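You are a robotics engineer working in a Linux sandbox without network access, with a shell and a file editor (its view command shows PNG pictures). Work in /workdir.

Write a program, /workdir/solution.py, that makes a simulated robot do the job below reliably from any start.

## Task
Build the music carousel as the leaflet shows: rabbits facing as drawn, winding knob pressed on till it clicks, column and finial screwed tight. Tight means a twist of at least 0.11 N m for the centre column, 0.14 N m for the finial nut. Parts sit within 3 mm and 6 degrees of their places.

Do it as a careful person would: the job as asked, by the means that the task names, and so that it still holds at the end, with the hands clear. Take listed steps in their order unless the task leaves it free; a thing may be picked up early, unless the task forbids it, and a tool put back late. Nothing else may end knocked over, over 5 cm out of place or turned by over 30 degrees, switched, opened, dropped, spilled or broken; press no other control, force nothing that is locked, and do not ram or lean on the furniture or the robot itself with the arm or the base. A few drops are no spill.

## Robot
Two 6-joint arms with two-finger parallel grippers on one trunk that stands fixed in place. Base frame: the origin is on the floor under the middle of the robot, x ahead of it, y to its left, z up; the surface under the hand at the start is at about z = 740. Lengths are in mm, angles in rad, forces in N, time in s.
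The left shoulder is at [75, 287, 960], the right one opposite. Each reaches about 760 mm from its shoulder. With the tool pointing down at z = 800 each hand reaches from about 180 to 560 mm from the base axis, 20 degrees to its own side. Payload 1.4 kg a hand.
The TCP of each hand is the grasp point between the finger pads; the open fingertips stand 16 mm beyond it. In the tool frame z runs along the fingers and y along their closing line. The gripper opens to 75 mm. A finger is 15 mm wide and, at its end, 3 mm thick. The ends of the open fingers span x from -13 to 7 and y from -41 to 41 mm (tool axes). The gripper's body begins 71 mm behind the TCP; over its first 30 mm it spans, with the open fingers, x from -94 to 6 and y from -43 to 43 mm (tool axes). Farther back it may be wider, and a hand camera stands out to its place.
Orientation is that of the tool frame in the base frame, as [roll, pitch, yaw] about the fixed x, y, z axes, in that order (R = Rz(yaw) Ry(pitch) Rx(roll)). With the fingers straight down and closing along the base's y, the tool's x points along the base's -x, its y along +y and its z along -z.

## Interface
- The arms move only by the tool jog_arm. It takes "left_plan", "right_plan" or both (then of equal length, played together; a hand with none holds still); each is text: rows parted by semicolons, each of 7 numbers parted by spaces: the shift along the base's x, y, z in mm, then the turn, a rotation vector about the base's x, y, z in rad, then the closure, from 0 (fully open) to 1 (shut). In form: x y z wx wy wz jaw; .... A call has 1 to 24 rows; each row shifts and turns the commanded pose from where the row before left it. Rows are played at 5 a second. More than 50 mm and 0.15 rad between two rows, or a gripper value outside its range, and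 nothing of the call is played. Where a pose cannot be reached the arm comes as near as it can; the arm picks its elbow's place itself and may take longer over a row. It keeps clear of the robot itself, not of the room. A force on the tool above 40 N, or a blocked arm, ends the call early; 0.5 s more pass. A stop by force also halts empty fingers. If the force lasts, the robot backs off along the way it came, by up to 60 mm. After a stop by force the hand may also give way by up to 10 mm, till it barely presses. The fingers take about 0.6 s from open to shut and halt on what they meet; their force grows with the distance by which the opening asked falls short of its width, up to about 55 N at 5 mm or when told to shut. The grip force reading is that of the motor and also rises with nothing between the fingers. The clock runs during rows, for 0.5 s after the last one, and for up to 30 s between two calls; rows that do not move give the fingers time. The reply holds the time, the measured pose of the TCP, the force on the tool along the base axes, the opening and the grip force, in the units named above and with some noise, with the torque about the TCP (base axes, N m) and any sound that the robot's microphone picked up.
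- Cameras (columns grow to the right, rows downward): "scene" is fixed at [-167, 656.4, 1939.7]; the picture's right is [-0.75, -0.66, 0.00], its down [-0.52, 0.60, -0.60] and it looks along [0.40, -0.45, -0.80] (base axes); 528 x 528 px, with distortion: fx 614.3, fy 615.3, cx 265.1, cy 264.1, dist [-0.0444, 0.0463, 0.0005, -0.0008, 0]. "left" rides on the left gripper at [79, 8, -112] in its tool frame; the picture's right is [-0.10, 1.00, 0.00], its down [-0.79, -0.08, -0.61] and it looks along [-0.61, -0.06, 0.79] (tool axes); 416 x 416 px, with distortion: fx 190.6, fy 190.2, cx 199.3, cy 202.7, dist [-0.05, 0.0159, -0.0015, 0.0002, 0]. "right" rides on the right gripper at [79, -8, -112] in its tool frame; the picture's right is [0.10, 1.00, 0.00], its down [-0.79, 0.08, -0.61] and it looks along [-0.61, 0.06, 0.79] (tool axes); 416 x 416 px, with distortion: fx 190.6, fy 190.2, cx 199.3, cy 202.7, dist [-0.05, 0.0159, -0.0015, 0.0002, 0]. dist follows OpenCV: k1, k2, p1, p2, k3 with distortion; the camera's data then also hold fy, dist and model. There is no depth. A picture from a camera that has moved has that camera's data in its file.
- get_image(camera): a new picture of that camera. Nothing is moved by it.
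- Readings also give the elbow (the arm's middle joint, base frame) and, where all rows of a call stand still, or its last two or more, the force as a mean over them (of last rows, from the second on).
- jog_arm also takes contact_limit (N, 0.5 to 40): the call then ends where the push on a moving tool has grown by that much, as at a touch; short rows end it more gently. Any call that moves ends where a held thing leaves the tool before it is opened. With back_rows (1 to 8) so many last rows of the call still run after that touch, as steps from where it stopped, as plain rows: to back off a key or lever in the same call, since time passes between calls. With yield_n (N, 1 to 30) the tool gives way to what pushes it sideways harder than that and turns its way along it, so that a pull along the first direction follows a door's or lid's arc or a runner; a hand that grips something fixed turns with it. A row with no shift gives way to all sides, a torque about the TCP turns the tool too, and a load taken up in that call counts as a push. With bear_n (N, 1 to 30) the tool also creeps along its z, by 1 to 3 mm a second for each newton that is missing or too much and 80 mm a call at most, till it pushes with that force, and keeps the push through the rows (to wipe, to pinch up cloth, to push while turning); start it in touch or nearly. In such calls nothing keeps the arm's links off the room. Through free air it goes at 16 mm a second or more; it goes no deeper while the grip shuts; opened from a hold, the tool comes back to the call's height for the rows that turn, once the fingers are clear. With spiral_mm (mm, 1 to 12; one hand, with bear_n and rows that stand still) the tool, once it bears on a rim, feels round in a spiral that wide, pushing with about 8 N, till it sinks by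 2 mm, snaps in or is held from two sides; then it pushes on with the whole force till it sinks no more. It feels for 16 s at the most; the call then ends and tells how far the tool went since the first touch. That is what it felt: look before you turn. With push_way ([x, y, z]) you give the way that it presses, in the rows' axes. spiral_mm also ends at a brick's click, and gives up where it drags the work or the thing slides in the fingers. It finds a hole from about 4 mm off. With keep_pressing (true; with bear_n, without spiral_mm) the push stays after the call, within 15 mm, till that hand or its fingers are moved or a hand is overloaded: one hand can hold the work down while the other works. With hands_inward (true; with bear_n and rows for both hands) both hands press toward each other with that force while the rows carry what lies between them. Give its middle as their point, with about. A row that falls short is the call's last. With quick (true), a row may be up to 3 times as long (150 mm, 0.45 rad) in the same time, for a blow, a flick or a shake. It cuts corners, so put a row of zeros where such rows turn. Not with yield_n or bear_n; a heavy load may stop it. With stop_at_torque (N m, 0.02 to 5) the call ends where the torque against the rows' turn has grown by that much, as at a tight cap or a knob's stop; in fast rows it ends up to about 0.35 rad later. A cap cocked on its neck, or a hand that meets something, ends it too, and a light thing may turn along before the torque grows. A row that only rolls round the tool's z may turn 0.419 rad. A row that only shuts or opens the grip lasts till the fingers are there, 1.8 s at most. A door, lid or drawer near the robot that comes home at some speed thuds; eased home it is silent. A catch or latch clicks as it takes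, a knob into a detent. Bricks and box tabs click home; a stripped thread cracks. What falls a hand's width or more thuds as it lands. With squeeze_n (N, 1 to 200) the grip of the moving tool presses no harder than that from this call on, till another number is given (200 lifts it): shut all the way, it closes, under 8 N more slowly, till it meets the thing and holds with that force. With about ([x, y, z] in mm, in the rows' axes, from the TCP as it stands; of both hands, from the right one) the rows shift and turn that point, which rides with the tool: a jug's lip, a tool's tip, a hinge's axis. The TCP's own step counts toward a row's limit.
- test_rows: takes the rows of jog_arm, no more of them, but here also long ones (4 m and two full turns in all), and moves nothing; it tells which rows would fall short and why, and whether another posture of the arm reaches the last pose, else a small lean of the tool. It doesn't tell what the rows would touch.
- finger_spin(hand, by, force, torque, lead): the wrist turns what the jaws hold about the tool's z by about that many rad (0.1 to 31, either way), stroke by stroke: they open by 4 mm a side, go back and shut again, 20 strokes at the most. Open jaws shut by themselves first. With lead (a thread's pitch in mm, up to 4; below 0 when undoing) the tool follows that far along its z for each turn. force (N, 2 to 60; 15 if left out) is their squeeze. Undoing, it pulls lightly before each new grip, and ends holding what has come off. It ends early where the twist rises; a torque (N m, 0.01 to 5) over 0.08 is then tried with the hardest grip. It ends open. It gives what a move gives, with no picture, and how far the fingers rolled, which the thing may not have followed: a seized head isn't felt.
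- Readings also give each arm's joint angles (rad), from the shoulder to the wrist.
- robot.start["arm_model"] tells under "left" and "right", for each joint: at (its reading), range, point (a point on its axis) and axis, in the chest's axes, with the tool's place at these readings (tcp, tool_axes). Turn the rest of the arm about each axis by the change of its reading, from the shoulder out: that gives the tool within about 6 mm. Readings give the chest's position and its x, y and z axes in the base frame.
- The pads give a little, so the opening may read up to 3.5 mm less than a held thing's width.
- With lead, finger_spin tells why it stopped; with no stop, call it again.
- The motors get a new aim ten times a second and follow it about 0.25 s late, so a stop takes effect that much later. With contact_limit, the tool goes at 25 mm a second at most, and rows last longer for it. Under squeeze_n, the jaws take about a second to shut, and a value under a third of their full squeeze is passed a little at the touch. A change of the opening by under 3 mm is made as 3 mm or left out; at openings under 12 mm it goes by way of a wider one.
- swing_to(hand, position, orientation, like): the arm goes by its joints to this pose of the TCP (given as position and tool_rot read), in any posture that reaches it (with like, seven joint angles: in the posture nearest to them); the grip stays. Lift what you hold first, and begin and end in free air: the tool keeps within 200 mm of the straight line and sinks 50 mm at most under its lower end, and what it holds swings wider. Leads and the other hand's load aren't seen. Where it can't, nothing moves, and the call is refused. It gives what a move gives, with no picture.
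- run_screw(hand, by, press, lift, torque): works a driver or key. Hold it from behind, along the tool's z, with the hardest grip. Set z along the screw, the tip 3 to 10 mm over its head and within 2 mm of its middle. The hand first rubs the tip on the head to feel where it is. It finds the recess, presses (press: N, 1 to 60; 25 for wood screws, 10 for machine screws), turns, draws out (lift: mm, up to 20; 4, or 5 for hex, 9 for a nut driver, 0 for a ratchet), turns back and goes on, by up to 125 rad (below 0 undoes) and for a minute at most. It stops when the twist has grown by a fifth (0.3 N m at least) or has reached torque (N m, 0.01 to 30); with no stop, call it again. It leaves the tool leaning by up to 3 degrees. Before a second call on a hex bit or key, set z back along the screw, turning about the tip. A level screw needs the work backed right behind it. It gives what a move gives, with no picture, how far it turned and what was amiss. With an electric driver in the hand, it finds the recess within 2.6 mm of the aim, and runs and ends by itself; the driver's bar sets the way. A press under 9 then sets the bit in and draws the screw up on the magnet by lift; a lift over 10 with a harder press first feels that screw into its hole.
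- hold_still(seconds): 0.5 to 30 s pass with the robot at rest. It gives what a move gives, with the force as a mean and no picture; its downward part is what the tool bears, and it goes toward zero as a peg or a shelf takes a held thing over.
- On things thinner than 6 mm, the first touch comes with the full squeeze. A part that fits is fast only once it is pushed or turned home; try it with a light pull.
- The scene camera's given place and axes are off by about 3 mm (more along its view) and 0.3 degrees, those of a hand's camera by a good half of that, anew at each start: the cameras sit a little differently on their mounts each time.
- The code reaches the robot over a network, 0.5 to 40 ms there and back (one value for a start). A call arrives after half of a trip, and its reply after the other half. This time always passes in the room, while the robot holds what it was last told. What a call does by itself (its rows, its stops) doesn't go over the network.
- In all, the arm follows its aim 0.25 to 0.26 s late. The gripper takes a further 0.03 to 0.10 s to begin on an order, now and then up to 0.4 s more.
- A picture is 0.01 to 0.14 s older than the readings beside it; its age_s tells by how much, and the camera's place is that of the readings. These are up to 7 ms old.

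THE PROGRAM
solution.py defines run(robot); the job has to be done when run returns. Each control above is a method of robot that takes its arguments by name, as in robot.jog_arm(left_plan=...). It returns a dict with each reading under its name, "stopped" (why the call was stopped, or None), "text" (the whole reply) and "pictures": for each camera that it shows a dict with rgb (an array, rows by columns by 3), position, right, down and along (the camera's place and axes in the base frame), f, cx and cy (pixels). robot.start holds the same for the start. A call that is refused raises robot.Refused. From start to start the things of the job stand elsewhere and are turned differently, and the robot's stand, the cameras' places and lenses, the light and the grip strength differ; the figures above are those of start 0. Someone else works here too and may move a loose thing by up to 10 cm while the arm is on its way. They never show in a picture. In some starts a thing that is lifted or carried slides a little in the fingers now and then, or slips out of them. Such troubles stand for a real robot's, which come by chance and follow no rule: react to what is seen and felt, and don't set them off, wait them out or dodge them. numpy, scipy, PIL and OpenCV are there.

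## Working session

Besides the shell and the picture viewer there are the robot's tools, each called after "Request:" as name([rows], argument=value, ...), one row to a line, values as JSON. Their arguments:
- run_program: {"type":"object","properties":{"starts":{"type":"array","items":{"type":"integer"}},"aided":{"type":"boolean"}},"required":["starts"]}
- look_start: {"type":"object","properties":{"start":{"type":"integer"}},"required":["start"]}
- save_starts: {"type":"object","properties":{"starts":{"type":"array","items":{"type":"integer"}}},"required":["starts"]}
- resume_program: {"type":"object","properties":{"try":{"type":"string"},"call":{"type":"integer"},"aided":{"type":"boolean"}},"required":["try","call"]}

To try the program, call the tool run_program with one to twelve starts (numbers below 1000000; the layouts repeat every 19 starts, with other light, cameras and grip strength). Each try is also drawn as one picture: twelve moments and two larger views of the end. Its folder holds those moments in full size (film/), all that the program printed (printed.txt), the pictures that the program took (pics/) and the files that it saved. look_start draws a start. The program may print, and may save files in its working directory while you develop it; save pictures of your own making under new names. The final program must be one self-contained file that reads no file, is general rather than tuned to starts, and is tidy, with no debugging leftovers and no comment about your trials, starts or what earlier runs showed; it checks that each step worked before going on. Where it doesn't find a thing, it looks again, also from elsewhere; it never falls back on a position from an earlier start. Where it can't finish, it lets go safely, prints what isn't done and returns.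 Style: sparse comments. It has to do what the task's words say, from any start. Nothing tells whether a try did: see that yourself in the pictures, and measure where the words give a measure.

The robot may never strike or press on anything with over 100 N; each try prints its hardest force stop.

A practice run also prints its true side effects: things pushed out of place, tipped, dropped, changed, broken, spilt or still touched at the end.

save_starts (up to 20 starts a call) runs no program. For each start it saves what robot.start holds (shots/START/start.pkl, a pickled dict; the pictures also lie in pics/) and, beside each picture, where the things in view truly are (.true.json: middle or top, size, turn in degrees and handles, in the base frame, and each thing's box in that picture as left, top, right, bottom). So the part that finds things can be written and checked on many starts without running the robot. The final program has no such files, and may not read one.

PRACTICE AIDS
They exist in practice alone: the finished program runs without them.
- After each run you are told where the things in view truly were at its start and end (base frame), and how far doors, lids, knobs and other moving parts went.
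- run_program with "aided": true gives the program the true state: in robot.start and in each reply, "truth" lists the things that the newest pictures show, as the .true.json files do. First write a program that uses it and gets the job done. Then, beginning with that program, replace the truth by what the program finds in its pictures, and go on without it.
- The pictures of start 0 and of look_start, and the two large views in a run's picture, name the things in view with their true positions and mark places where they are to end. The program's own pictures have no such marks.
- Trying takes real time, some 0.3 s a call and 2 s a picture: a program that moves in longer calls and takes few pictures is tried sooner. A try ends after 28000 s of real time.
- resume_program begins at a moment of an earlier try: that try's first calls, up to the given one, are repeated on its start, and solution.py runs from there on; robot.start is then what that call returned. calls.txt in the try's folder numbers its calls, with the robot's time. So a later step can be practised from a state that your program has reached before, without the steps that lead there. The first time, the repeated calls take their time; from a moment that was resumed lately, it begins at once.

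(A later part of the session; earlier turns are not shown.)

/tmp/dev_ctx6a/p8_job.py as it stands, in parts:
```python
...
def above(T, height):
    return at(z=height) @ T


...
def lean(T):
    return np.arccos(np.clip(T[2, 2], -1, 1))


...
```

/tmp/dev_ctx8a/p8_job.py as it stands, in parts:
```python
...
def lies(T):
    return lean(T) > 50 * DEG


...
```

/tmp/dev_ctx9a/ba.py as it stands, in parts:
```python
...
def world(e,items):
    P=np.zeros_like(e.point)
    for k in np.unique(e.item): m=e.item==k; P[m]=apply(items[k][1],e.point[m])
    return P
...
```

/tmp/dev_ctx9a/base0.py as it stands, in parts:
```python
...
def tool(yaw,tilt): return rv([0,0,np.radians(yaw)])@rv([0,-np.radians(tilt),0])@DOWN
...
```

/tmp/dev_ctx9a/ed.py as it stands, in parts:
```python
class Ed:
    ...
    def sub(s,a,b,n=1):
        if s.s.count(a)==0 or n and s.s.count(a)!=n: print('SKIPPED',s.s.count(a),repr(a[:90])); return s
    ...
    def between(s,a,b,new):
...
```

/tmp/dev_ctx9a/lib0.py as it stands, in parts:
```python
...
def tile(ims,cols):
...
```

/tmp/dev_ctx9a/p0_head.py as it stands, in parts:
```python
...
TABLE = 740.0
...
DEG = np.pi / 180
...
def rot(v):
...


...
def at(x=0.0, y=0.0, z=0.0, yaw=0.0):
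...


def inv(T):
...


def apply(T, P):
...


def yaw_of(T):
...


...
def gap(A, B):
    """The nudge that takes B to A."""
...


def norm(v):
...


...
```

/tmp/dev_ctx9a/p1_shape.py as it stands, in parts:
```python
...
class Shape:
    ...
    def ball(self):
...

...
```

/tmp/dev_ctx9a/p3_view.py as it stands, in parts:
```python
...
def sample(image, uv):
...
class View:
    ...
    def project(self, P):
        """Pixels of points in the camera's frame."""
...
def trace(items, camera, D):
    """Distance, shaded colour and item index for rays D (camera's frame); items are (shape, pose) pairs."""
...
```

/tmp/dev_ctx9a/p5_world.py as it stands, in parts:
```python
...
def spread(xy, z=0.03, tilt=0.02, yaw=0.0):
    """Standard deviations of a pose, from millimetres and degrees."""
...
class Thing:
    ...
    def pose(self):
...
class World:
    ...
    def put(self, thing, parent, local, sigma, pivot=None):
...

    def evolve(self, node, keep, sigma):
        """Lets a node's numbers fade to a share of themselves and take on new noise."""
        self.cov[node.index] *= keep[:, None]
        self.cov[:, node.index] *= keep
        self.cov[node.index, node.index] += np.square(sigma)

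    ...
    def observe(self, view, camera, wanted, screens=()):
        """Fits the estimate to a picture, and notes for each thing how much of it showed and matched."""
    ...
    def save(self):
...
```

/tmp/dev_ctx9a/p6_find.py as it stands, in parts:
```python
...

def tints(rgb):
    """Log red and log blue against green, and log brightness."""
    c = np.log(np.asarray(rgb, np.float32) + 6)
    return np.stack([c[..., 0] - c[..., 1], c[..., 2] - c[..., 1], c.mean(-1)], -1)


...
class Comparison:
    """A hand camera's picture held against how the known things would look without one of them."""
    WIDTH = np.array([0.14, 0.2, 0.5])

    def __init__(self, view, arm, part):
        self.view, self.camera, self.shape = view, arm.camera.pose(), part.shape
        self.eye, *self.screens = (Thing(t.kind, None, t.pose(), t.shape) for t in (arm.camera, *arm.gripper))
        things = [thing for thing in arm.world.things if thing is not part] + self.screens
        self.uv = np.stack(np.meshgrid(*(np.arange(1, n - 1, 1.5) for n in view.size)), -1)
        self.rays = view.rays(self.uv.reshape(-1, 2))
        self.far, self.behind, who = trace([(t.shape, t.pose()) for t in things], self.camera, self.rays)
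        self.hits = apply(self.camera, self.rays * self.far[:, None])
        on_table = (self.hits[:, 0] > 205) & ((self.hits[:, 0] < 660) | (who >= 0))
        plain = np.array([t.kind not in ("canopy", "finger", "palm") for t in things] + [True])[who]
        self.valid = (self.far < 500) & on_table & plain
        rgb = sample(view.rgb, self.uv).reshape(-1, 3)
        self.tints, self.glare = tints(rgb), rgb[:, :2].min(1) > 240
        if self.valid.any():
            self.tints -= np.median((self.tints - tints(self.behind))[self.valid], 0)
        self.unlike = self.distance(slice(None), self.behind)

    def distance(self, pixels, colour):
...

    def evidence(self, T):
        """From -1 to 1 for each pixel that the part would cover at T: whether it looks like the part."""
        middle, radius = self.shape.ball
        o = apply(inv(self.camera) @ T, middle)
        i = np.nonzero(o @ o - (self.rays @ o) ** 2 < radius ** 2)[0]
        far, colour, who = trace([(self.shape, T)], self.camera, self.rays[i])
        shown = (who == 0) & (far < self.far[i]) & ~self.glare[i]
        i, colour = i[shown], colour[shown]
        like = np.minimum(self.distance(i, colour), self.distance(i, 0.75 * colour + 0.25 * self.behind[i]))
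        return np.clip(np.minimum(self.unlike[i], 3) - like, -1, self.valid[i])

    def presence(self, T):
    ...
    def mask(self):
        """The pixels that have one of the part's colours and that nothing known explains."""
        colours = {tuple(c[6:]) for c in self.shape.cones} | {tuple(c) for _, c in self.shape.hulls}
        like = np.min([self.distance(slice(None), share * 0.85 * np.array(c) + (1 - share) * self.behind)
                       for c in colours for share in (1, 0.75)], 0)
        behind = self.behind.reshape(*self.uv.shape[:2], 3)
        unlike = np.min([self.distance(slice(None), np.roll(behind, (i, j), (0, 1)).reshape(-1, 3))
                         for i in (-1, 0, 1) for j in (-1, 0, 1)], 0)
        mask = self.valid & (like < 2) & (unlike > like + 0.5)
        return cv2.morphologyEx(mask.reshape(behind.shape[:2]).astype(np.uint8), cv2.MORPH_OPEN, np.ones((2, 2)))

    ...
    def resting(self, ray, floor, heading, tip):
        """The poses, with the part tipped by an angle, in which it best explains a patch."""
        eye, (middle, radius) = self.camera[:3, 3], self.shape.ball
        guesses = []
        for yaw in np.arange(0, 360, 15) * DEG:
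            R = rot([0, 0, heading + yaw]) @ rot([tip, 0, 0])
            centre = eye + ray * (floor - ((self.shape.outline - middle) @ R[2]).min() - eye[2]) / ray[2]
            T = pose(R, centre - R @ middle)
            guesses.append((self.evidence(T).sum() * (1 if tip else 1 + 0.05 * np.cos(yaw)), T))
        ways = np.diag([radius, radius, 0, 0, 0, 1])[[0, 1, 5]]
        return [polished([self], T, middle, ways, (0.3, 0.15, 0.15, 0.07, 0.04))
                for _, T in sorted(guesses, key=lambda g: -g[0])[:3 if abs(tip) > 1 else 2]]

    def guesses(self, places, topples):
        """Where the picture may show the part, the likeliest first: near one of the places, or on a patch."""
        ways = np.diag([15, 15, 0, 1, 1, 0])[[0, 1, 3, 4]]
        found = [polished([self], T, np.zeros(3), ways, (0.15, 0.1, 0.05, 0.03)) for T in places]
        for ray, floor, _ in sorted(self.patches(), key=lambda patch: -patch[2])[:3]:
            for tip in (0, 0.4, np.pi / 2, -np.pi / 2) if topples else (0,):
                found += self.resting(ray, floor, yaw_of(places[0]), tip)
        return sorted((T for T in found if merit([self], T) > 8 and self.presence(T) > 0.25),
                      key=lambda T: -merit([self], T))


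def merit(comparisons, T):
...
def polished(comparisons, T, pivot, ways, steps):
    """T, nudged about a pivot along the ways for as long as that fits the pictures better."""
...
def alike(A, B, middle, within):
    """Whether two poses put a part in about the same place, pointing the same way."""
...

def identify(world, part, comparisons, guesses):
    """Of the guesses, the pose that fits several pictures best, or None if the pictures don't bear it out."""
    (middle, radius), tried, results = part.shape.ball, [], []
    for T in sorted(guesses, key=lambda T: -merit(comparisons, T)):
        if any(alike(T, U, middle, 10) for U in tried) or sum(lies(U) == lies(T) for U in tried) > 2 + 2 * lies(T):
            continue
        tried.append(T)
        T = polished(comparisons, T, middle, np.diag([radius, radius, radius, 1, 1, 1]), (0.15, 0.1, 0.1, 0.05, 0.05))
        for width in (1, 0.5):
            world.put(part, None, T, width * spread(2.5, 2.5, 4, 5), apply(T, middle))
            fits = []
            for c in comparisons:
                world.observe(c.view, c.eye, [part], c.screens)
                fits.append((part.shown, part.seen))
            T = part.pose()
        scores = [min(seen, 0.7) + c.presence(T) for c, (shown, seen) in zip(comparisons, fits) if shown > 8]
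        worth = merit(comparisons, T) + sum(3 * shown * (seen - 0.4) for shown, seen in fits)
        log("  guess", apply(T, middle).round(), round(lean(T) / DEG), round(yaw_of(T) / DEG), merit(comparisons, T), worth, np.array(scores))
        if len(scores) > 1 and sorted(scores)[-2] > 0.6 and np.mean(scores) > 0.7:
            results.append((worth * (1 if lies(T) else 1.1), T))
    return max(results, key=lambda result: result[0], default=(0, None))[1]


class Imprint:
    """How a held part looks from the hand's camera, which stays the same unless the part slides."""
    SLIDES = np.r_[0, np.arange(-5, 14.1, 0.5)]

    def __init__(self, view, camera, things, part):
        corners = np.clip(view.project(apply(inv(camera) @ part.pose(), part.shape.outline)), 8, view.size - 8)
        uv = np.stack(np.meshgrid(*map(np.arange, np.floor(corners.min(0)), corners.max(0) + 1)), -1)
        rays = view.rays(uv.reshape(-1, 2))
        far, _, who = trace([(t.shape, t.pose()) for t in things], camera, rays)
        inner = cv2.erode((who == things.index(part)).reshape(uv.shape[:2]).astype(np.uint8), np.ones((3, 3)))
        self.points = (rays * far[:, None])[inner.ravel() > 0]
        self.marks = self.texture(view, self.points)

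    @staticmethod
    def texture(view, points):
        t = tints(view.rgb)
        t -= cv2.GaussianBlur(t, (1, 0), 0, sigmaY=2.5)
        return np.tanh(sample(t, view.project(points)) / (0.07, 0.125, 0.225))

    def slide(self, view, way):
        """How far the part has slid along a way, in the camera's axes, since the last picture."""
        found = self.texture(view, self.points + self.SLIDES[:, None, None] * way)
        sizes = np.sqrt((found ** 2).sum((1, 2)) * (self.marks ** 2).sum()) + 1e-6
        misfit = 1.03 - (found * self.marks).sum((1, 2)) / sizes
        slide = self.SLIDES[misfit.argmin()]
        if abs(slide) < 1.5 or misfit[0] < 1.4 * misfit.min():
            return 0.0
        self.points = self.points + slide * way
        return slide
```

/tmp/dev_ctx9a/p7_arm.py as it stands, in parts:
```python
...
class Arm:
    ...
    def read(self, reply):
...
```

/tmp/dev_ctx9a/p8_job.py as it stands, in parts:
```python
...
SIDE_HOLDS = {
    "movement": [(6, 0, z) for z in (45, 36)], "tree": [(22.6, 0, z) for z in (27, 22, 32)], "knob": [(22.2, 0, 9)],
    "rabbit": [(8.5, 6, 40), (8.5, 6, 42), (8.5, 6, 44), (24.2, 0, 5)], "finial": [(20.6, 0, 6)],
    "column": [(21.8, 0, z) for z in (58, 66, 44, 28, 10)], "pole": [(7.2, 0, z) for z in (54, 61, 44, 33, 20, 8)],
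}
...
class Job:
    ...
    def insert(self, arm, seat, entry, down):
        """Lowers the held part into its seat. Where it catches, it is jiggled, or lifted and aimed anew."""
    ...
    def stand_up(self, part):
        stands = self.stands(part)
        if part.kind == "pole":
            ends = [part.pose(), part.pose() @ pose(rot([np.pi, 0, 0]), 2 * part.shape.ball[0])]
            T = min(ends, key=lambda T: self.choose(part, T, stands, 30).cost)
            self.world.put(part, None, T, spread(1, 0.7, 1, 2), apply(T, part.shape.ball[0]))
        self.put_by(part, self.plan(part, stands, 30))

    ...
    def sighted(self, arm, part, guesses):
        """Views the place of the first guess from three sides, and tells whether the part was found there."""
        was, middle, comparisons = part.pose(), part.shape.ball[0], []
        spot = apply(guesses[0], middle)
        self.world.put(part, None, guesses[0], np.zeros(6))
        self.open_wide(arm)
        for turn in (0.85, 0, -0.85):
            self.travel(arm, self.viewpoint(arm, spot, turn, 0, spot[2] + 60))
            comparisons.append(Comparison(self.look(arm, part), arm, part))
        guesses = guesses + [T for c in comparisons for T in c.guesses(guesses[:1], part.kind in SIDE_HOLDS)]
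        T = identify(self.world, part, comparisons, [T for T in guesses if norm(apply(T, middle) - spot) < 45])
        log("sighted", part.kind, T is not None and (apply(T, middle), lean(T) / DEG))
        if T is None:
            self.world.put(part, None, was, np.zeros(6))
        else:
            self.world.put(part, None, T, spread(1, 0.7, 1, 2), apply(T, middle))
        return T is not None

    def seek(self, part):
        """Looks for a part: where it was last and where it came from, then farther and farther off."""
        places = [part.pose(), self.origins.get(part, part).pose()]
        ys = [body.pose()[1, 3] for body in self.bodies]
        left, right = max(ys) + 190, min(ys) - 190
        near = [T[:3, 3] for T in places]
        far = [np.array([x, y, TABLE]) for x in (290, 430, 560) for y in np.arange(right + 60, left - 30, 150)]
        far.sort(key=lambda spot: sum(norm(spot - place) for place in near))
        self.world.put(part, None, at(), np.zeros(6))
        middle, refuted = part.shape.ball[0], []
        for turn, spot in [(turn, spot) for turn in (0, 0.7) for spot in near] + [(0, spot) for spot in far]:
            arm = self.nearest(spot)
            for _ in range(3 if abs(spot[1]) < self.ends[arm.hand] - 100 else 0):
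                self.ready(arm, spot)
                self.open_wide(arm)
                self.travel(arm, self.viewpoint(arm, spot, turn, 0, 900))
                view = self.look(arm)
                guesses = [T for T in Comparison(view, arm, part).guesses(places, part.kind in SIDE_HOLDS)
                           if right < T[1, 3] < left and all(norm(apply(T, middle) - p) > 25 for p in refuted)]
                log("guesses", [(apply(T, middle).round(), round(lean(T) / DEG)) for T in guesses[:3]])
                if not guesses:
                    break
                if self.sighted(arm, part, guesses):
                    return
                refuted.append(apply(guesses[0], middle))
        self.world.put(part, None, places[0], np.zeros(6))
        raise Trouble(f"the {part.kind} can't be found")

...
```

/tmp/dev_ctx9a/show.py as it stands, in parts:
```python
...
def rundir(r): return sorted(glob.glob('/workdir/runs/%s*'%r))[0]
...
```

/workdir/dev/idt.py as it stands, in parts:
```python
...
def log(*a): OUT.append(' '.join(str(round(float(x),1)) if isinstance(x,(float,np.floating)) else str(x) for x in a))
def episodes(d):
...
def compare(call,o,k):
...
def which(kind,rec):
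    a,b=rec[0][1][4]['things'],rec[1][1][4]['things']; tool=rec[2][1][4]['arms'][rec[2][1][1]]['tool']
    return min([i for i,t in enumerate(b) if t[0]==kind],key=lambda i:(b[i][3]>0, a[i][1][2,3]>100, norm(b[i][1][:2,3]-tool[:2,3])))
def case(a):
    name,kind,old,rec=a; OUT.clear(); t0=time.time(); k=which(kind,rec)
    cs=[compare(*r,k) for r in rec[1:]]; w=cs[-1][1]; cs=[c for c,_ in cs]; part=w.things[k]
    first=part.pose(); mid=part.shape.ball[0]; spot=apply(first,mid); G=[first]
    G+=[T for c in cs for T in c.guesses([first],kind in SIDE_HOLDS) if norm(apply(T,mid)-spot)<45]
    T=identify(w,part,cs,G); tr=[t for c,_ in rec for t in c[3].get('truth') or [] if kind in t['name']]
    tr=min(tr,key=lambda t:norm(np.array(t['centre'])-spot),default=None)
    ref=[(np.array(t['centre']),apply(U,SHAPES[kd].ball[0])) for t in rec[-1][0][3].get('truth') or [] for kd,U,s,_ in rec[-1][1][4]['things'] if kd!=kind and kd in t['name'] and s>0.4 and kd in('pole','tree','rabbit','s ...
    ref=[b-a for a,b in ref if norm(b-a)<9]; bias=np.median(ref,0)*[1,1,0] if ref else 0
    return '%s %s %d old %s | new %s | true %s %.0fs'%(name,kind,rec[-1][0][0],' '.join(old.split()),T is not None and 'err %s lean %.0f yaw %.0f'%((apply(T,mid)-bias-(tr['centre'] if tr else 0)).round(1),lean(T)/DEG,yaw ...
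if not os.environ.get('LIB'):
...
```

```bash
cd /workdir && python - <<'E'
import sys; sys.path.insert(0,'dev')
from ed import Ed
e=Ed('dev/p6_find.py')
e.sub('''        rgb = sample(view.rgb, self.uv).reshape(-1, 3)
        self.tints, self.glare = tints(rgb), rgb[:, :2].min(1) > 240
        if self.valid.any():
            self.tints -= np.median((self.tints - tints(self.behind))[self.valid], 0)
        self.unlike = self.distance(slice(None), self.behind)
''','''        rgb = sample(view.rgb, self.uv).reshape(-1, 3) + 1
        self.glare = rgb[:, :2].min(1) > 240
        if self.valid.any():
            rgb *= np.median((self.behind / rgb)[self.valid], 0)
        for k in np.nonzero(np.bincount(who[self.valid] + 1) > 800)[0] - 1:
            self.behind[who == k] *= np.median((rgb / self.behind)[self.valid & (who == k)], 0)
        self.tints = tints(rgb)
        self.unlike = self.strangeness(self.behind)
''')
e.sub('''    def evidence(self, T):''','''    def strangeness(self, behind):
        """How unlike a background each pixel is, whether that lies in the light or in a shadow."""
        return np.minimum(self.distance(slice(None), behind), self.distance(slice(None), behind * self.SHADOW) + 0.2)

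    def evidence(self, T):''')
e.sub('''    WIDTH = np.array([0.14, 0.2, 0.5])
''','''    WIDTH = np.array([0.14, 0.2, 0.5])
    SHADOW = np.array([0.6, 0.57, 0.53])
''')
e.sub('''        unlike = np.min([self.distance(slice(None), np.roll(behind, (i, j), (0, 1)).reshape(-1, 3))
''','''        unlike = np.min([self.strangeness(np.roll(behind, (i, j), (0, 1)).reshape(-1, 3))
''')
e.between('def identify(','class Imprint','''def identify(world, part, comparisons, guesses):
    """Of the guesses, the pose that fits several pictures best, or None if the pictures don't bear it out."""
    (middle, radius), tried, results = part.shape.ball, [], []
    for T in sorted(guesses, key=lambda T: -merit(comparisons, T)):
        if any(alike(T, U, middle, 10) for U in tried) or sum(lies(U) == lies(T) for U in tried) > 2 + 2 * lies(T):
            continue
        tried.append(T)
        T = polished(comparisons, T, middle, np.diag([radius, radius, radius, 1, 1, 1]), (0.15, 0.1, 0.1, 0.05, 0.05))
        for width in (1, 0.5):
            world.rest(part, T, width * spread(2.5, 2.5, 4, 5))
            fits = []
            for c in comparisons:
                world.observe(c.view, c.eye, [part], c.screens)
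                fits.append((part.shown, part.seen))
            T = part.pose()
        scores = [min(seen, 0.7) + c.presence(T) for c, (shown, seen) in zip(comparisons, fits) if shown > 4]
        worth = merit(comparisons, T) + sum(3 * shown * (seen - 0.4) for shown, seen in fits)
        log("  guess", apply(T, middle).round(), round(lean(T) / DEG), round(yaw_of(T) / DEG), merit(comparisons, T), worth, np.array(scores), np.array(fits)[:, 1])
        sunk = apply(T, part.shape.outline)[:, 2].min() < TABLE - 5
        if len(scores) > 1 and sorted(scores)[-2] > 0.6 and np.mean(scores) > 0.7 and not sunk:
            results.append((worth * (1 if lies(T) else 1.1 + 0.08 * np.cos(gap(T, guesses[0])[5])), T))
    return max(results, key=lambda result: result[0], default=(0, None))[1]


''')
e.save()
e=Ed('dev/p5_world.py')
e.sub('''    def evolve(self''','''    def rest(self, part, T, sigma):
        """Takes a loose part to be at T, or just above or below that where it would rest on something."""
        P = apply(T, part.shape.outline)
        foot = P[P[:, 2] < P[:, 2].min() + 1].mean(0)
        others = [(thing.shape, thing.pose()) for thing in self.things if thing is not part]
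        air = trace(others, at(*foot[:2], P[:, 2].min() + 6), np.array([[0, 0, -1.0]]))[0][0] - 6
        if abs(air) < 5:
            T, sigma = above(T, -air), sigma * [1, 1, 0.3 if lies(T) else 0.1, 1, 1, 1]
        self.put(part, None, T, sigma, foot)

    def evolve(self''')
e.save()
e=Ed('dev/p8_job.py')
e.sub('''            self.world.put(part, None, T, spread(1, 0.7, 1, 2), apply(T, middle))
        return T is not None''','''            self.world.rest(part, T, spread(1, 1, 1, 2))
        return T is not None''')
e.sub('''            self.world.put(part, None, T, spread(1, 0.7, 1, 2), apply(T, part.shape.ball[0]))''','''            self.world.rest(part, T, spread(1, 1, 1, 2))''')
e.save()
E
cat dev/ed.py; V=1 timeout 550 python dev/idt.py 030_start60:50 030_start65 030_start57:1438,1312,1145,768 030_start63:780,836,915 2>&1 | cut -c1-170
```

```text
class Ed:
    def __init__(s,f): s.f='/workdir/dev/'+f; s.s=open(s.f).read()
    def sub(s,a,b,n=1):
        if s.s.count(a)==0 or n and s.s.count(a)!=n: print('SKIPPED',s.s.count(a),repr(a[:90])); return s
        s.s=s.s.replace(a,b); return s
    def between(s,a,b,new):
        i=s.s.find(a); j=s.s.find(b,i+1)
        if i<0 or j<0: print('SKIPPED',repr(a[:60]),repr(b[:60])); return s
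        s.s=s.s[:i]+new+s.s[j:]; return s
    def save(s): open(s.f,'w').write(s.s)
030_start60 movement 50 old [379, 156, 755], 120 | new err [ 15.   20.8 -13.1] lean 121 yaw 35 | true ([364, 136, 769], 0, -83.0) 16s
  guess [379. 157. 756.] 121 35 1401.8 1253.5 [1.2  0.95 0.84]
  guess [379. 157. 756.] 121 -146 1397.9 1245.3 [1.19 0.94 0.84]
  guess [373. 130. 768.] 0 -84 724.7 723.6 [0.67 0.84 1.24]
  guess [373. 130. 767.] 0 -85 717.3 731.1 [0.71 0.85 1.23]
  guess [373. 130. 768.] 0 95 722.5 723.3 [0.69 0.84 1.24]
030_start65 movement 36 old False | new False | true ([379, -191, 769], 0, -34.0) 17s
  guess [ 384. -153.  764.] 112 138 877.5 708.3 [0.65 0.69 0.59]
  guess [ 384. -153.  763.] 112 -42 877.6 707.7 [0.65 0.69 0.59]
  guess [ 382. -188.  761.] 110 77 672.2 427.8 [0.52 0.41 0.53]
  guess [ 382. -188.  761.] 110 -102 670.1 431.5 [0.53 0.41 0.54]
  guess [ 385. -201.  752.] 98 127 562.9 346.8 [0.65 0.4  0.35]
  guess [ 384. -193.  767.] 12 -26 490.6 363.4 [0.68 0.52 0.7 ]
  guess [ 383. -193.  767.] 2 40 432.8 381.4 [0.66 0.54 0.76]
  guess [ 383. -193.  767.] 2 -141 431.6 386.4 [0.67 0.54 0.76]
030_start65 movement 46 old [344, -63, 761], 113 | new err [-39.1 129.5  -8. ] lean 114 yaw 133 | true ([379, -191, 769], 0, -34.0) 21s
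  guess [344. -64. 761.] 114 133 1843.9 1603.7 [1.1  1.03 0.97]
  guess [349. -74. 762.] 108 129 1736.1 1426.9 [0.92 1.01 0.82]
  guess [349. -74. 762.] 108 -51 1735.9 1426.4 [0.92 1.01 0.82]
  guess [351. -65. 762.] 113 -177 1536.5 1246.2 [1.05 0.98 0.65]
  guess [351. -65. 762.] 113 2 1539.6 1247.5 [1.05 0.98 0.65]
  guess [330. -37. 777.] 37 139 1052.8 668.7 [0.59 0.76 0.74]
  guess [355. -76. 779.] 38 151 1043.4 577.8 [0.6  0.69 0.57]
  guess [340. -73. 787.] 32 176 1059.8 540.5 [0.6  0.65 0.42]
030_start65 movement 66 old [333, -68, 768], 119 | new err [-49.5 124.1  -0.9] lean 120 yaw 132 | true ([379, -191, 769], 0, -34.0) 22s
  guess [334. -69. 768.] 120 132 2050.7 1835.3 [1.11 1.07 0.93]
  guess [351. -75. 762.] 108 130 1785.0 1474.1 [0.97 0.99 0.84]
  guess [351. -75. 762.] 108 -50 1785.0 1475.4 [0.97 0.99 0.84]
  guess [355. -69. 762.] 110 178 1515.9 1214.5 [1.01 0.99 0.58]
  guess [355. -69. 762.] 110 -2 1512.7 1213.2 [1.01 0.99 0.58]
  guess [329. -37. 781.] 33 141 1044.0 640.0 [0.57 0.79 0.68]
  guess [362. -81. 781.] 40 137 1042.7 594.0 [0.62 0.69 0.57]
  guess [341. -83. 789.] 31 168 1088.2 592.8 [0.61 0.63 0.38]
030_start65 movement 88 old [329 , -74, 773], 125 | new err [-53.2 118.8   4.8] lean 125 yaw 126 | true ([379, -191, 769], 0, -34.0) 22s
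  guess [330. -75. 774.] 125 126 1816.9 1585.5 [0.95 1.01 0.83]
  guess [336. -75. 762.] 113 138 1640.7 1370.1 [1.04 0.99 0.83]
  guess [336. -75. 762.] 112 -41 1636.7 1365.6 [1.05 0.99 0.83]
  guess [342. -88. 762.] 109 146 1546.8 1259.8 [0.89 0.99 0.75]
  guess [342. -88. 762.] 109 -35 1545.4 1255.5 [0.89 0.99 0.75]
  guess [328. -41. 777.] 39 129 909.3 540.1 [0.67 0.77 0.67]
  guess [333. -84. 783.] 33 171 961.2 491.9 [0.6  0.66 0.44]
  guess [343. -85. 778.] 41 -147 873.0 414.4 [0.69 0.64 0.33]
030_start65 movement 108 old [331, -83, 774], 126 | new err [-53.6 109.1   4.8] lean 126 yaw 117 | true ([379, -191, 769], 0, -34.0) 26s
  guess [330. -84. 774.] 126 117 1798.3 1544.1 [0.87 1.04 0.84]
  guess [342. -80. 762.] 109 140 1579.1 1280.9 [0.97 0.99 0.92]
  guess [342. -80. 762.] 109 -40 1579.2 1279.8 [0.97 0.99 0.92]
  guess [326. -43. 762.] 107 142 1330.6 1126.5 [0.68 1.01 0.99]
  guess [326. -43. 762.] 107 -38 1328.7 1128.8 [0.69 1.01 1.  ]
  guess [334. -89. 778.] 40 162 959.3 509.9 [0.66 0.69 0.5 ]
  guess [329. -46. 777.] 35 139 866.5 530.1 [0.71 0.77 0.65]
  guess [355. -92. 778.] 36 123 882.1 436.2 [0.58 0.65 0.58]
030_start57 rabbit 768 old [ 476, -340, 765], 100 | new err [1.2 2.  1.1] lean 100 yaw 137 | true ([472, -348, 764], 99, 89.0) 16s
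  guess [ 477. -341.  765.] 100 137 418.6 408.9 [1.07 1.39 0.5 ]
  guess [ 475. -330.  769.] 21 -96 318.2 214.9 [1.03 0.72 0.58]
  guess [ 478. -337.  768.] 35 -173 233.7 10.0 [0.49 0.69 0.09]
  guess [ 478. -349.  762.] 19 140 228.2 69.3 [0.52 0.67 0.38]
  guess [ 486. -338.  750.] 104 156 252.4 9.7 [0.51 0.71 0.15]
  guess [ 484. -331.  752.] 92 164 177.1 -34.4 [ 0.52  0.65 -0.08]
  guess [ 482. -321.  753.] 96 6 80.7 -177.1 [ 0.66  0.23 -0.2 ]
030_start57 pole 1145 old [ 412, -297, 775], 1 | new False | true ([466, -71, 744], 90, -58.0) 4s
  guess [466. -64. 744.] 91 124 0.0 0.0 []
030_start57 pole 1312 old [ 412, -297, 776], 6 | new False | true ([466, -71, 744], 90, -58.0) 2s
  guess [466. -64. 744.] 91 124 0.0 0.0 []
030_start63 rabbit 780 old False | new False | true ([471, -233, 760], 115, 89.0) 22s
  guess [ 469. -233.  754.] 93 32 273.9 105.7 [0.32 0.77 0.61]
  guess [ 480. -236.  753.] 92 -171 324.0 144.4 [0.32 0.67 0.87]
  guess [ 471. -239.  767.] 9 106 228.6 101.7 [0.68 0.59 0.62]
  guess [ 470. -238.  765.] 19 123 107.8 -133.5 [0.19 0.19 0.4 ]
  guess [ 468. -234.  770.] 8 -100 210.4 110.2 [0.87 0.51 0.66]
  guess [ 479. -237.  751.] 95 -5 156.9 -28.7 [-0.06  0.49  0.72]
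  guess [ 492. -244.  746.] 107 -113 154.8 -54.5 [0.19 0.39 0.5 ]
  guess [ 481. -229.  750.] 106 -156 150.0 -83.5 [-0.01  0.51  0.46]
030_start63 rabbit 836 old [ 479, -224, 758], 99 | new err [ 8.1  8.  -1.5] lean 100 yaw 146 | true ([471, -233, 760], 115, 89.0) 22s
  guess [ 480. -225.  758.] 102 149 410.3 254.5 [0.86 0.82 0.74]
  guess [ 480. -225.  759.] 100 146 416.7 257.8 [0.88 0.82 0.71]
  guess [ 477. -228.  756.] 98 21 230.5 51.7 [0.43 0.73 0.42]
  guess [ 475. -232.  767.] 42 129 325.4 79.7 [0.56 0.56 0.54]
  guess [ 474. -228.  772.] 40 160 337.1 100.6 [0.51 0.64 0.55]
  guess [ 493. -241.  749.] 108 -91 243.9 70.0 [0.57 0.52 0.64]
  guess [ 474. -231.  755.] 93 24 367.9 228.9 [0.53 1.   0.73]
  guess [ 471. -232.  772.] 6 -94 289.1 70.6 [0.7  0.55 0.55]
030_start63 rabbit 915 old [ 467, -235, 770], 23 | new err [-3.9 -3.4 11. ] lean 23 yaw -82 | true ([471, -233, 760], 115, 89.0) 11s
  guess [ 477. -227.  757.] 106 41 180.6 48.1 [0.23 0.8  0.41]
  guess [ 476. -228.  750.] 94 175 195.5 -0.6 [0.47 0.4  0.45]
  guess [ 470. -240.  768.] 7 98 228.2 60.5 [0.63 0.58 0.54]
  guess [ 468. -236.  771.] 23 -82 234.2 141.4 [1.14 0.61 0.44]
  guess [ 472. -238.  768.] 11 114 206.4 92.8 [0.56 0.68 0.77]
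  guess [ 470. -247.  751.] 89 128 4.9 -244.5 [-0.19  0.32  0.22]Traceback (most recent call last):
  File "<stdin>", line 3, in <module>
  File "/workdir/dev/ed.py", line 2, in __init__
    def __init__(s,f): s.f='/workdir/dev/'+f; s.s=open(s.f).read()
                                                  ~~~~^^^^^
FileNotFoundError: [Errno 2] No such file or directory: '/workdir/dev/dev/p6_find.py'
```

```bash
cd /workdir && python - <<'E'
import sys; sys.path.insert(0,'dev')
from ed import Ed
e=Ed('p6_find.py')
e.sub('''        rgb = sample(view.rgb, self.uv).reshape(-1, 3)
        self.tints, self.glare = tints(rgb), rgb[:, :2].min(1) > 240
        if self.valid.any():
            self.tints -= np.median((self.tints - tints(self.behind))[self.valid], 0)
        self.unlike = self.distance(slice(None), self.behind)
''','''        rgb = sample(view.rgb, self.uv).reshape(-1, 3) + 1
        self.glare = rgb[:, :2].min(1) > 240
        if self.valid.any():
            rgb *= np.median((self.behind / rgb)[self.valid], 0)
        for k in np.nonzero(np.bincount(who[self.valid] + 1) > 800)[0] - 1:
            self.behind[who == k] *= np.median((rgb / self.behind)[self.valid & (who == k)], 0)
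        self.tints = tints(rgb)
        self.unlike = self.strangeness(self.behind)
''')
e.sub('''    def evidence(self, T):''','''    def strangeness(self, behind):
        """How unlike a background each pixel is, whether that lies in the light or in a shadow."""
        return np.minimum(self.distance(slice(None), behind), self.distance(slice(None), behind * self.SHADOW) + 0.2)

    def evidence(self, T):''')
e.sub('''    WIDTH = np.array([0.14, 0.2, 0.5])
''','''    WIDTH = np.array([0.14, 0.2, 0.5])
    SHADOW = np.array([0.6, 0.57, 0.53])
''')
e.sub('''        unlike = np.min([self.distance(slice(None), np.roll(behind, (i, j), (0, 1)).reshape(-1, 3))
''','''        unlike = np.min([self.strangeness(np.roll(behind, (i, j), (0, 1)).reshape(-1, 3))
''')
e.sub('''        self.view, self.camera, self.shape = view, arm.camera.pose(), part.shape
''','''        self.view, self.camera, self.kind, self.shape = view, arm.camera.pose(), part.kind, part.shape
''')
e.sub('''with the part tipped by an angle, in''','''with the part tipped over by a turn, in''')
e.sub('''rot([0, 0, heading + yaw]) @ rot([tip, 0, 0])''','''rot([0, 0, heading + yaw]) @ rot([*tip, 0])''')
e.sub('''(1 if tip else 1 + 0.05 * np.cos(yaw))''','''(1 if any(tip) else 1 + 0.05 * np.cos(yaw))''')
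e.sub('''[:3 if abs(tip) > 1 else 2]]''','''[:3 if norm(tip) > 1 else 2]]''')
e.sub('''def guesses(self, places, topples):''','''def guesses(self, places):''')
e.sub('''            for tip in (0, 0.4, np.pi / 2, -np.pi / 2) if topples else (0,):
''','''            for tip in [(0, 0)] + TIPS.get(self.kind, []):
''')
e.sub('''

def tints(rgb):''','''
# How a part may come to lean or lie when it has fallen.
TIPS = dict.fromkeys(("movement", "tree", "knob", "column", "pole", "finial"), [(0.4, 0), (np.pi / 2, 0)])
TIPS["rabbit"] = [(0.4, 0), (1.65, 0), (-1.65, 0), (0, 1.8), (0, -1.8)]


def tints(rgb):''')
e.between('def identify(','class Imprint','''def identify(world, part, comparisons, guesses):
    """Of the guesses, the pose that fits several pictures best, or None if the pictures don't bear it out."""
    (middle, radius), tried, results = part.shape.ball, [], []
    for T in sorted(guesses, key=lambda T: -merit(comparisons, T)):
        if any(alike(T, U, middle, 10) for U in tried) or sum(lies(U) == lies(T) for U in tried) > 2 + 3 * lies(T):
            continue
        tried.append(T)
        T = polished(comparisons, T, middle, np.diag([radius, radius, radius, 1, 1, 1]), (0.15, 0.1, 0.1, 0.05, 0.05))
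        for width in (1, 0.5):
            world.rest(part, T, width * spread(2.5, 2.5, 4, 5))
            fits = []
            for c in comparisons:
                world.observe(c.view, c.eye, [part], c.screens)
                fits.append((part.shown, part.seen))
            T = part.pose()
        scores = [min(seen, 0.7) + c.presence(T) for c, (shown, seen) in zip(comparisons, fits) if shown > 4]
        worth = merit(comparisons, T) + sum(3 * shown * (seen - 0.4) for shown, seen in fits)
        log("  guess", apply(T, middle).round(), round(lean(T) / DEG), round(yaw_of(T) / DEG), merit(comparisons, T), worth, np.array(scores), np.array(fits)[:, 1])
        sunk = apply(T, part.shape.outline)[:, 2].min() < TABLE - 5
        if len(scores) > 1 and sorted(scores)[-2] > 0.6 and np.mean(scores) > 0.7 and not sunk:
            results.append((worth * (1 if lies(T) else 1.1 + 0.08 * np.cos(gap(T, guesses[0])[5])), T))
    return max(results, key=lambda result: result[0], default=(0, None))[1]


''')
e.save()
e=Ed('p5_world.py')
e.sub('''    def evolve(self''','''    def rest(self, part, T, sigma):
        """Takes a loose part to be at T, or just above or below that where it would rest on something."""
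        P = apply(T, part.shape.outline)
        foot = P[P[:, 2] < P[:, 2].min() + 1].mean(0)
        others = [(thing.shape, thing.pose()) for thing in self.things if thing is not part]
        air = trace(others, at(*foot[:2], P[:, 2].min() + 6), np.array([[0, 0, -1.0]]))[0][0] - 6
        if abs(air) < 5:
            T, sigma = above(T, -air), sigma * [1, 1, 0.3 if lies(T) else 0.1, 1, 1, 1]
        self.put(part, None, T, sigma, foot)

    def evolve(self''')
e.save()
e=Ed('p8_job.py')
e.sub('''            self.world.put(part, None, T, spread(1, 0.7, 1, 2), apply(T, middle))
        return T is not None''','''            self.world.rest(part, T, spread(1, 1, 1, 2))
        return T is not None''')
e.sub('''            self.world.put(part, None, T, spread(1, 0.7, 1, 2), apply(T, part.shape.ball[0]))''','''            self.world.rest(part, T, spread(1, 1, 1, 2))''')
e.sub('''c.guesses(guesses[:1], part.kind in SIDE_HOLDS)''','''c.guesses(guesses[:1])''')
e.sub('''.guesses(places, part.kind in SIDE_HOLDS)''','''.guesses(places)''')
e.save()
e=Ed('idt.py')
e.sub("c.guesses([first],kind in SIDE_HOLDS)","c.guesses([first])")
e.sub("key=lambda i:(b[i][3]>0, a[i][1][2,3]>100, norm(b[i][1][:2,3]-tool[:2,3])))","key=lambda i:(b[i][3]>0, norm(b[i][1][:2,3]-tool[:2,3])))")
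e.sub("'err %s lean %.0f yaw %.0f'%(","'err %s lean %.0f yaw %.0f xz %.1f'%(").sub("yaw_of(T)/DEG),tr and","yaw_of(T)/DEG,T[2,0]),tr and")
e.save()
E
V=1 timeout 550 python dev/idt.py 030_start60:50 030_start65:36,46 030_start57:1438,1312,1145,768 030_start63:780,836,915 2>&1 | cut -c1-170
```

```text
030_start60 movement 50 old [379, 156, 755], 120 | new False | true ([364, 136, 769], 0, -83.0) 9s
  guess [373. 130. 768.] 0 96 107.9 98.2 [0.2  0.36 0.86] [0.33 0.39 0.47]
  guess [373. 130. 768.] 0 -84 107.9 101.4 [0.19 0.38 0.86] [0.32 0.4  0.47]
  guess [377. 128. 753.] 105 6 -2.0 -202.4 [ 0.18 -0.07  0.15] [0.25 0.02 0.02]
030_start65 movement 36 old False | new False | true ([379, -191, 769], 0, -34.0) 6s
  guess [ 383. -193.  768.] 0 -33 -237.9 -299.2 [0.26 0.09 0.23] [0.28 0.37 0.41]
030_start65 movement 46 old [344, -63, 761], 113 | new False | true ([379, -191, 769], 0, -34.0) 7s
  guess [347. -63. 759.] 109 132 119.3 -124.0 [0.14 0.26 0.04] [0.15 0.07 0.03]
030_start57 rabbit 768 old [ 476, -340, 765], 100 | new err [-0.   1.7  0. ] lean 98 yaw -90 xz -1.0 | true ([472, -348, 764], 99, 89.0) 19s
  guess [ 476. -341.  764.] 98 -90 353.9 672.5 [1.08 1.24 1.38] [0.78 0.8  0.86]
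  guess [ 474. -341.  763.] 97 85 203.1 308.9 [0.72 0.86 0.9 ] [0.5  0.58 0.52]
  guess [ 479. -335.  765.] 104 64 117.9 -61.2 [0.53 0.31 0.3 ] [0.21 0.14 0.14]
  guess [ 478. -333.  762.] 105 -110 115.1 -1.7 [0.64 0.26 0.38] [0.3  0.15 0.2 ]
  guess [ 478. -330.  770.] 29 -95 73.2 53.7 [0.84 0.37 0.41] [0.5  0.18 0.36]
  guess [ 480. -338.  765.] 111 -56 212.7 218.4 [0.59 0.72 1.18] [0.4  0.32 0.48]
  guess [ 483. -334.  754.] 93 162 -134.7 -321.8 [ 0.27 -0.04 -0.17] [0.3  0.1  0.14]
030_start57 pole 1145 old [ 412, -297, 775], 1 | new False | true ([466, -71, 744], 90, -58.0) 3s
  guess [466. -64. 744.] 91 124 0.0 0.0 [] [0. 0. 0.]
030_start57 pole 1312 old [ 412, -297, 776], 6 | new False | true ([466, -71, 744], 90, -58.0) 4s
  guess [466. -64. 744.] 91 124 0.0 0.0 [] [0. 0. 0.]
030_start63 rabbit 780 old False | new err [ 0.2 -0.2  0.3] lean 114 yaw -92 xz 0.9 | true ([471, -233, 760], 115, 89.0) 16s
  guess [ 471. -233.  760.] 114 -92 409.3 696.4 [1.41 1.4  1.21] [0.7  0.81 0.74]
  guess [ 472. -232.  765.] 104 71 270.4 282.5 [1.25 1.08 0.56] [0.46 0.49 0.23]
  guess [ 472. -229.  770.] 23 -86 53.0 25.7 [1.21 0.18 0.07] [0.64 0.1  0.19]
  guess [ 474. -231.  753.] 87 32 8.9 -160.4 [ 0.06  0.63 -0.02] [0.16 0.38 0.09]
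030_start63 rabbit 836 old [ 479, -224, 758], 99 | new err [ 0.  -0.2  0.6] lean 114 yaw -92 xz 0.9 | true ([471, -233, 760], 115, 89.0) 16s
  guess [ 471. -233.  761.] 114 -92 364.9 665.3 [1.39 1.29 1.18] [0.77 0.78 0.8 ]
  guess [ 473. -230.  764.] 97 81 235.5 264.0 [1.25 0.82 0.57] [0.61 0.43 0.31]
  guess [ 471. -235.  769.] 32 -113 71.8 -18.2 [0.81 0.37 0.09] [0.44 0.17 0.17]
  guess [ 459. -238.  769.] 6 40 -250.8 -469.3 [-0.25 -0.39 -0.41] [0.14 0.06 0.11]
030_start63 rabbit 915 old [ 467, -235, 770], 23 | new err [-0.1 -0.   0.7] lean 113 yaw -91 xz 0.9 | true ([471, -233, 760], 115, 89.0) 15s
  guess [ 472. -232.  761.] 113 -91 458.3 760.3 [1.42 1.48 1.41] [0.77 0.87 0.77]
  guess [ 473. -229.  764.] 97 83 319.0 367.5 [1.35 1.04 0.78] [0.65 0.46 0.31]
  guess [ 472. -235.  770.] 27 -109 113.8 42.5 [0.95 0.51 0.19] [0.51 0.17 0.15]
  guess [ 477. -228.  761.] 112 40 11.7 -115.0 [0.24 0.47 0.09] [0.31 0.25 0.17]
  guess [ 478. -226.  758.] 117 169 103.5 -3.1 [0.46 0.62 0.21] [0.3  0.29 0.16]
  guess [ 474. -247.  746.] 89 137 -255.8 -438.7 [-0.53 -0.09 -0.38] [0.06 0.21 0.04]
```

```bash
cd /workdir && cat > dev/mv.py <<'E'
import os; os.environ['LIB']='1'
exec(open('/workdir/dev/idt.py').read())
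ims=[]
for r,T in (('030_start60',at(373,130,740,-84*DEG)),('030_start65',at(383,-193,740,-33*DEG)),('030_start57',None),('030_start63',None)):
    e=episodes(rundir(r))[0]; k=which(e[1],e[3])
    for rec in e[3][1:]:
        c,w=compare(*rec,k); U=w.things[k].pose() if T is None else T
        far,col,who=trace([(c.shape,U)],c.camera,c.rays); m=(who==0)&(far<c.far)
        P=apply(inv(U)@c.camera,c.rays*far[:,None]); rgb=np.exp(np.c_[c.tints[:,0],0*far,c.tints[:,1]]+(c.tints[:,2]-c.tints[:,:2].sum(1)/3)[:,None])-6
        print(r,*['%s %s/%s'%(n,np.median(rgb[m&s],0).round(),np.median(col[m&s],0).round()) for n,s in (('side',P[:,2]<14),('top',abs(P[:,2]-15.2)<0.2),('gear',(P[:,2]>17)&(P[:,2]<22)),('shaft',P[:,2]>23)) if (m&s).sum()>5], 'behind',np.median(c.behind[m],0).round())
        u=c.view.project(apply(inv(c.camera)@U,[0,0,20])).astype(int); sh=c.uv.shape[:2]
        a=c.view.rgb[u[1]-36:u[1]+36,u[0]-36:u[0]+36][::-1,::-1,::-1].astype(np.uint8); ims.append(cv2.resize(a,(288,288),interpolation=cv2.INTER_CUBIC))
cv2.imwrite('v/a.png',tile(ims,6))
E
python dev/mv.py
```

```text
030_start60 side [85. 64. 36.]/[56. 53. 50.] top [89. 77. 61.]/[140. 135. 125.] gear [89. 62. 21.]/[190. 138.  35.] shaft [101.  81.  51.]/[112. 106.  96.] behind [197. 165. 115.]
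030_start60 side [81. 63. 39.]/[56. 53. 50.] top [83. 72. 58.]/[140. 135. 125.] gear [102.  73.  28.]/[190. 138.  35.] shaft [93. 76. 52.]/[112. 106.  96.] behind [195. 165. 116.]
030_start60 side [62. 53. 38.]/[56. 53. 50.] top [100.  91.  77.]/[140. 135. 125.] gear [135. 103.  43.]/[190. 138.  35.] shaft [90. 79. 60.]/[112. 106.  96.] behind [178. 152. 109.]
030_start65 side [93. 70. 40.]/[56. 53. 50.] top [109.  96.  77.]/[140. 135. 125.] gear [142. 107.  42.]/[190. 138.  35.] shaft [113.  92.  58.]/[112. 106.  96.] behind [191. 159. 112.]
030_start65 side [83. 62. 38.]/[56. 53. 50.] top [84. 72. 54.]/[140. 135. 125.] gear [94. 66. 21.]/[190. 138.  35.] shaft [115.  93.  59.]/[112. 106.  96.] behind [197. 166. 118.]
030_start65 side [77. 61. 39.]/[56. 53. 50.] top [87. 75. 57.]/[140. 135. 125.] gear [91. 63. 21.]/[190. 138.  35.] shaft [111.  88.  58.]/[112. 106.  96.] behind [189. 161. 114.]
030_start57 side [47. 45. 38.]/[57. 54. 51.] top [85. 75. 61.]/[140. 135. 125.] gear [95. 67. 24.]/[190. 138.  35.] shaft [83. 72. 60.]/[114. 108.  98.] behind [96. 99. 96.]
030_start57 side [48. 48. 42.]/[57. 54. 51.] top [86. 77. 63.]/[140. 135. 125.] gear [95. 69. 24.]/[190. 138.  35.] shaft [87. 77. 65.]/[115. 108.  98.] behind [112. 121. 121.]
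030_start57 side [43. 46. 43.]/[57. 54. 50.] top [99. 94. 78.]/[140. 135. 125.] gear [135. 106.  42.]/[190. 138.  35.] shaft [96. 88. 74.]/[115. 108.  98.] behind [109. 122. 120.]
030_start63 side [55. 57. 53.]/[56. 53. 50.] gear [56. 56. 51.]/[184. 133.  34.] shaft [82. 73. 61.]/[160. 151. 136.] behind [89. 93. 90.]
030_start63 side [58. 59. 55.]/[56. 53. 50.] shaft [84. 75. 64.]/[162. 153. 138.] behind [109. 118. 116.]
030_start63 side [57. 59. 56.]/[56. 53. 50.] gear [98. 90. 76.]/[185. 135.  34.] shaft [102.  98.  86.]/[159. 150. 136.] behind [114. 126. 126.]
```

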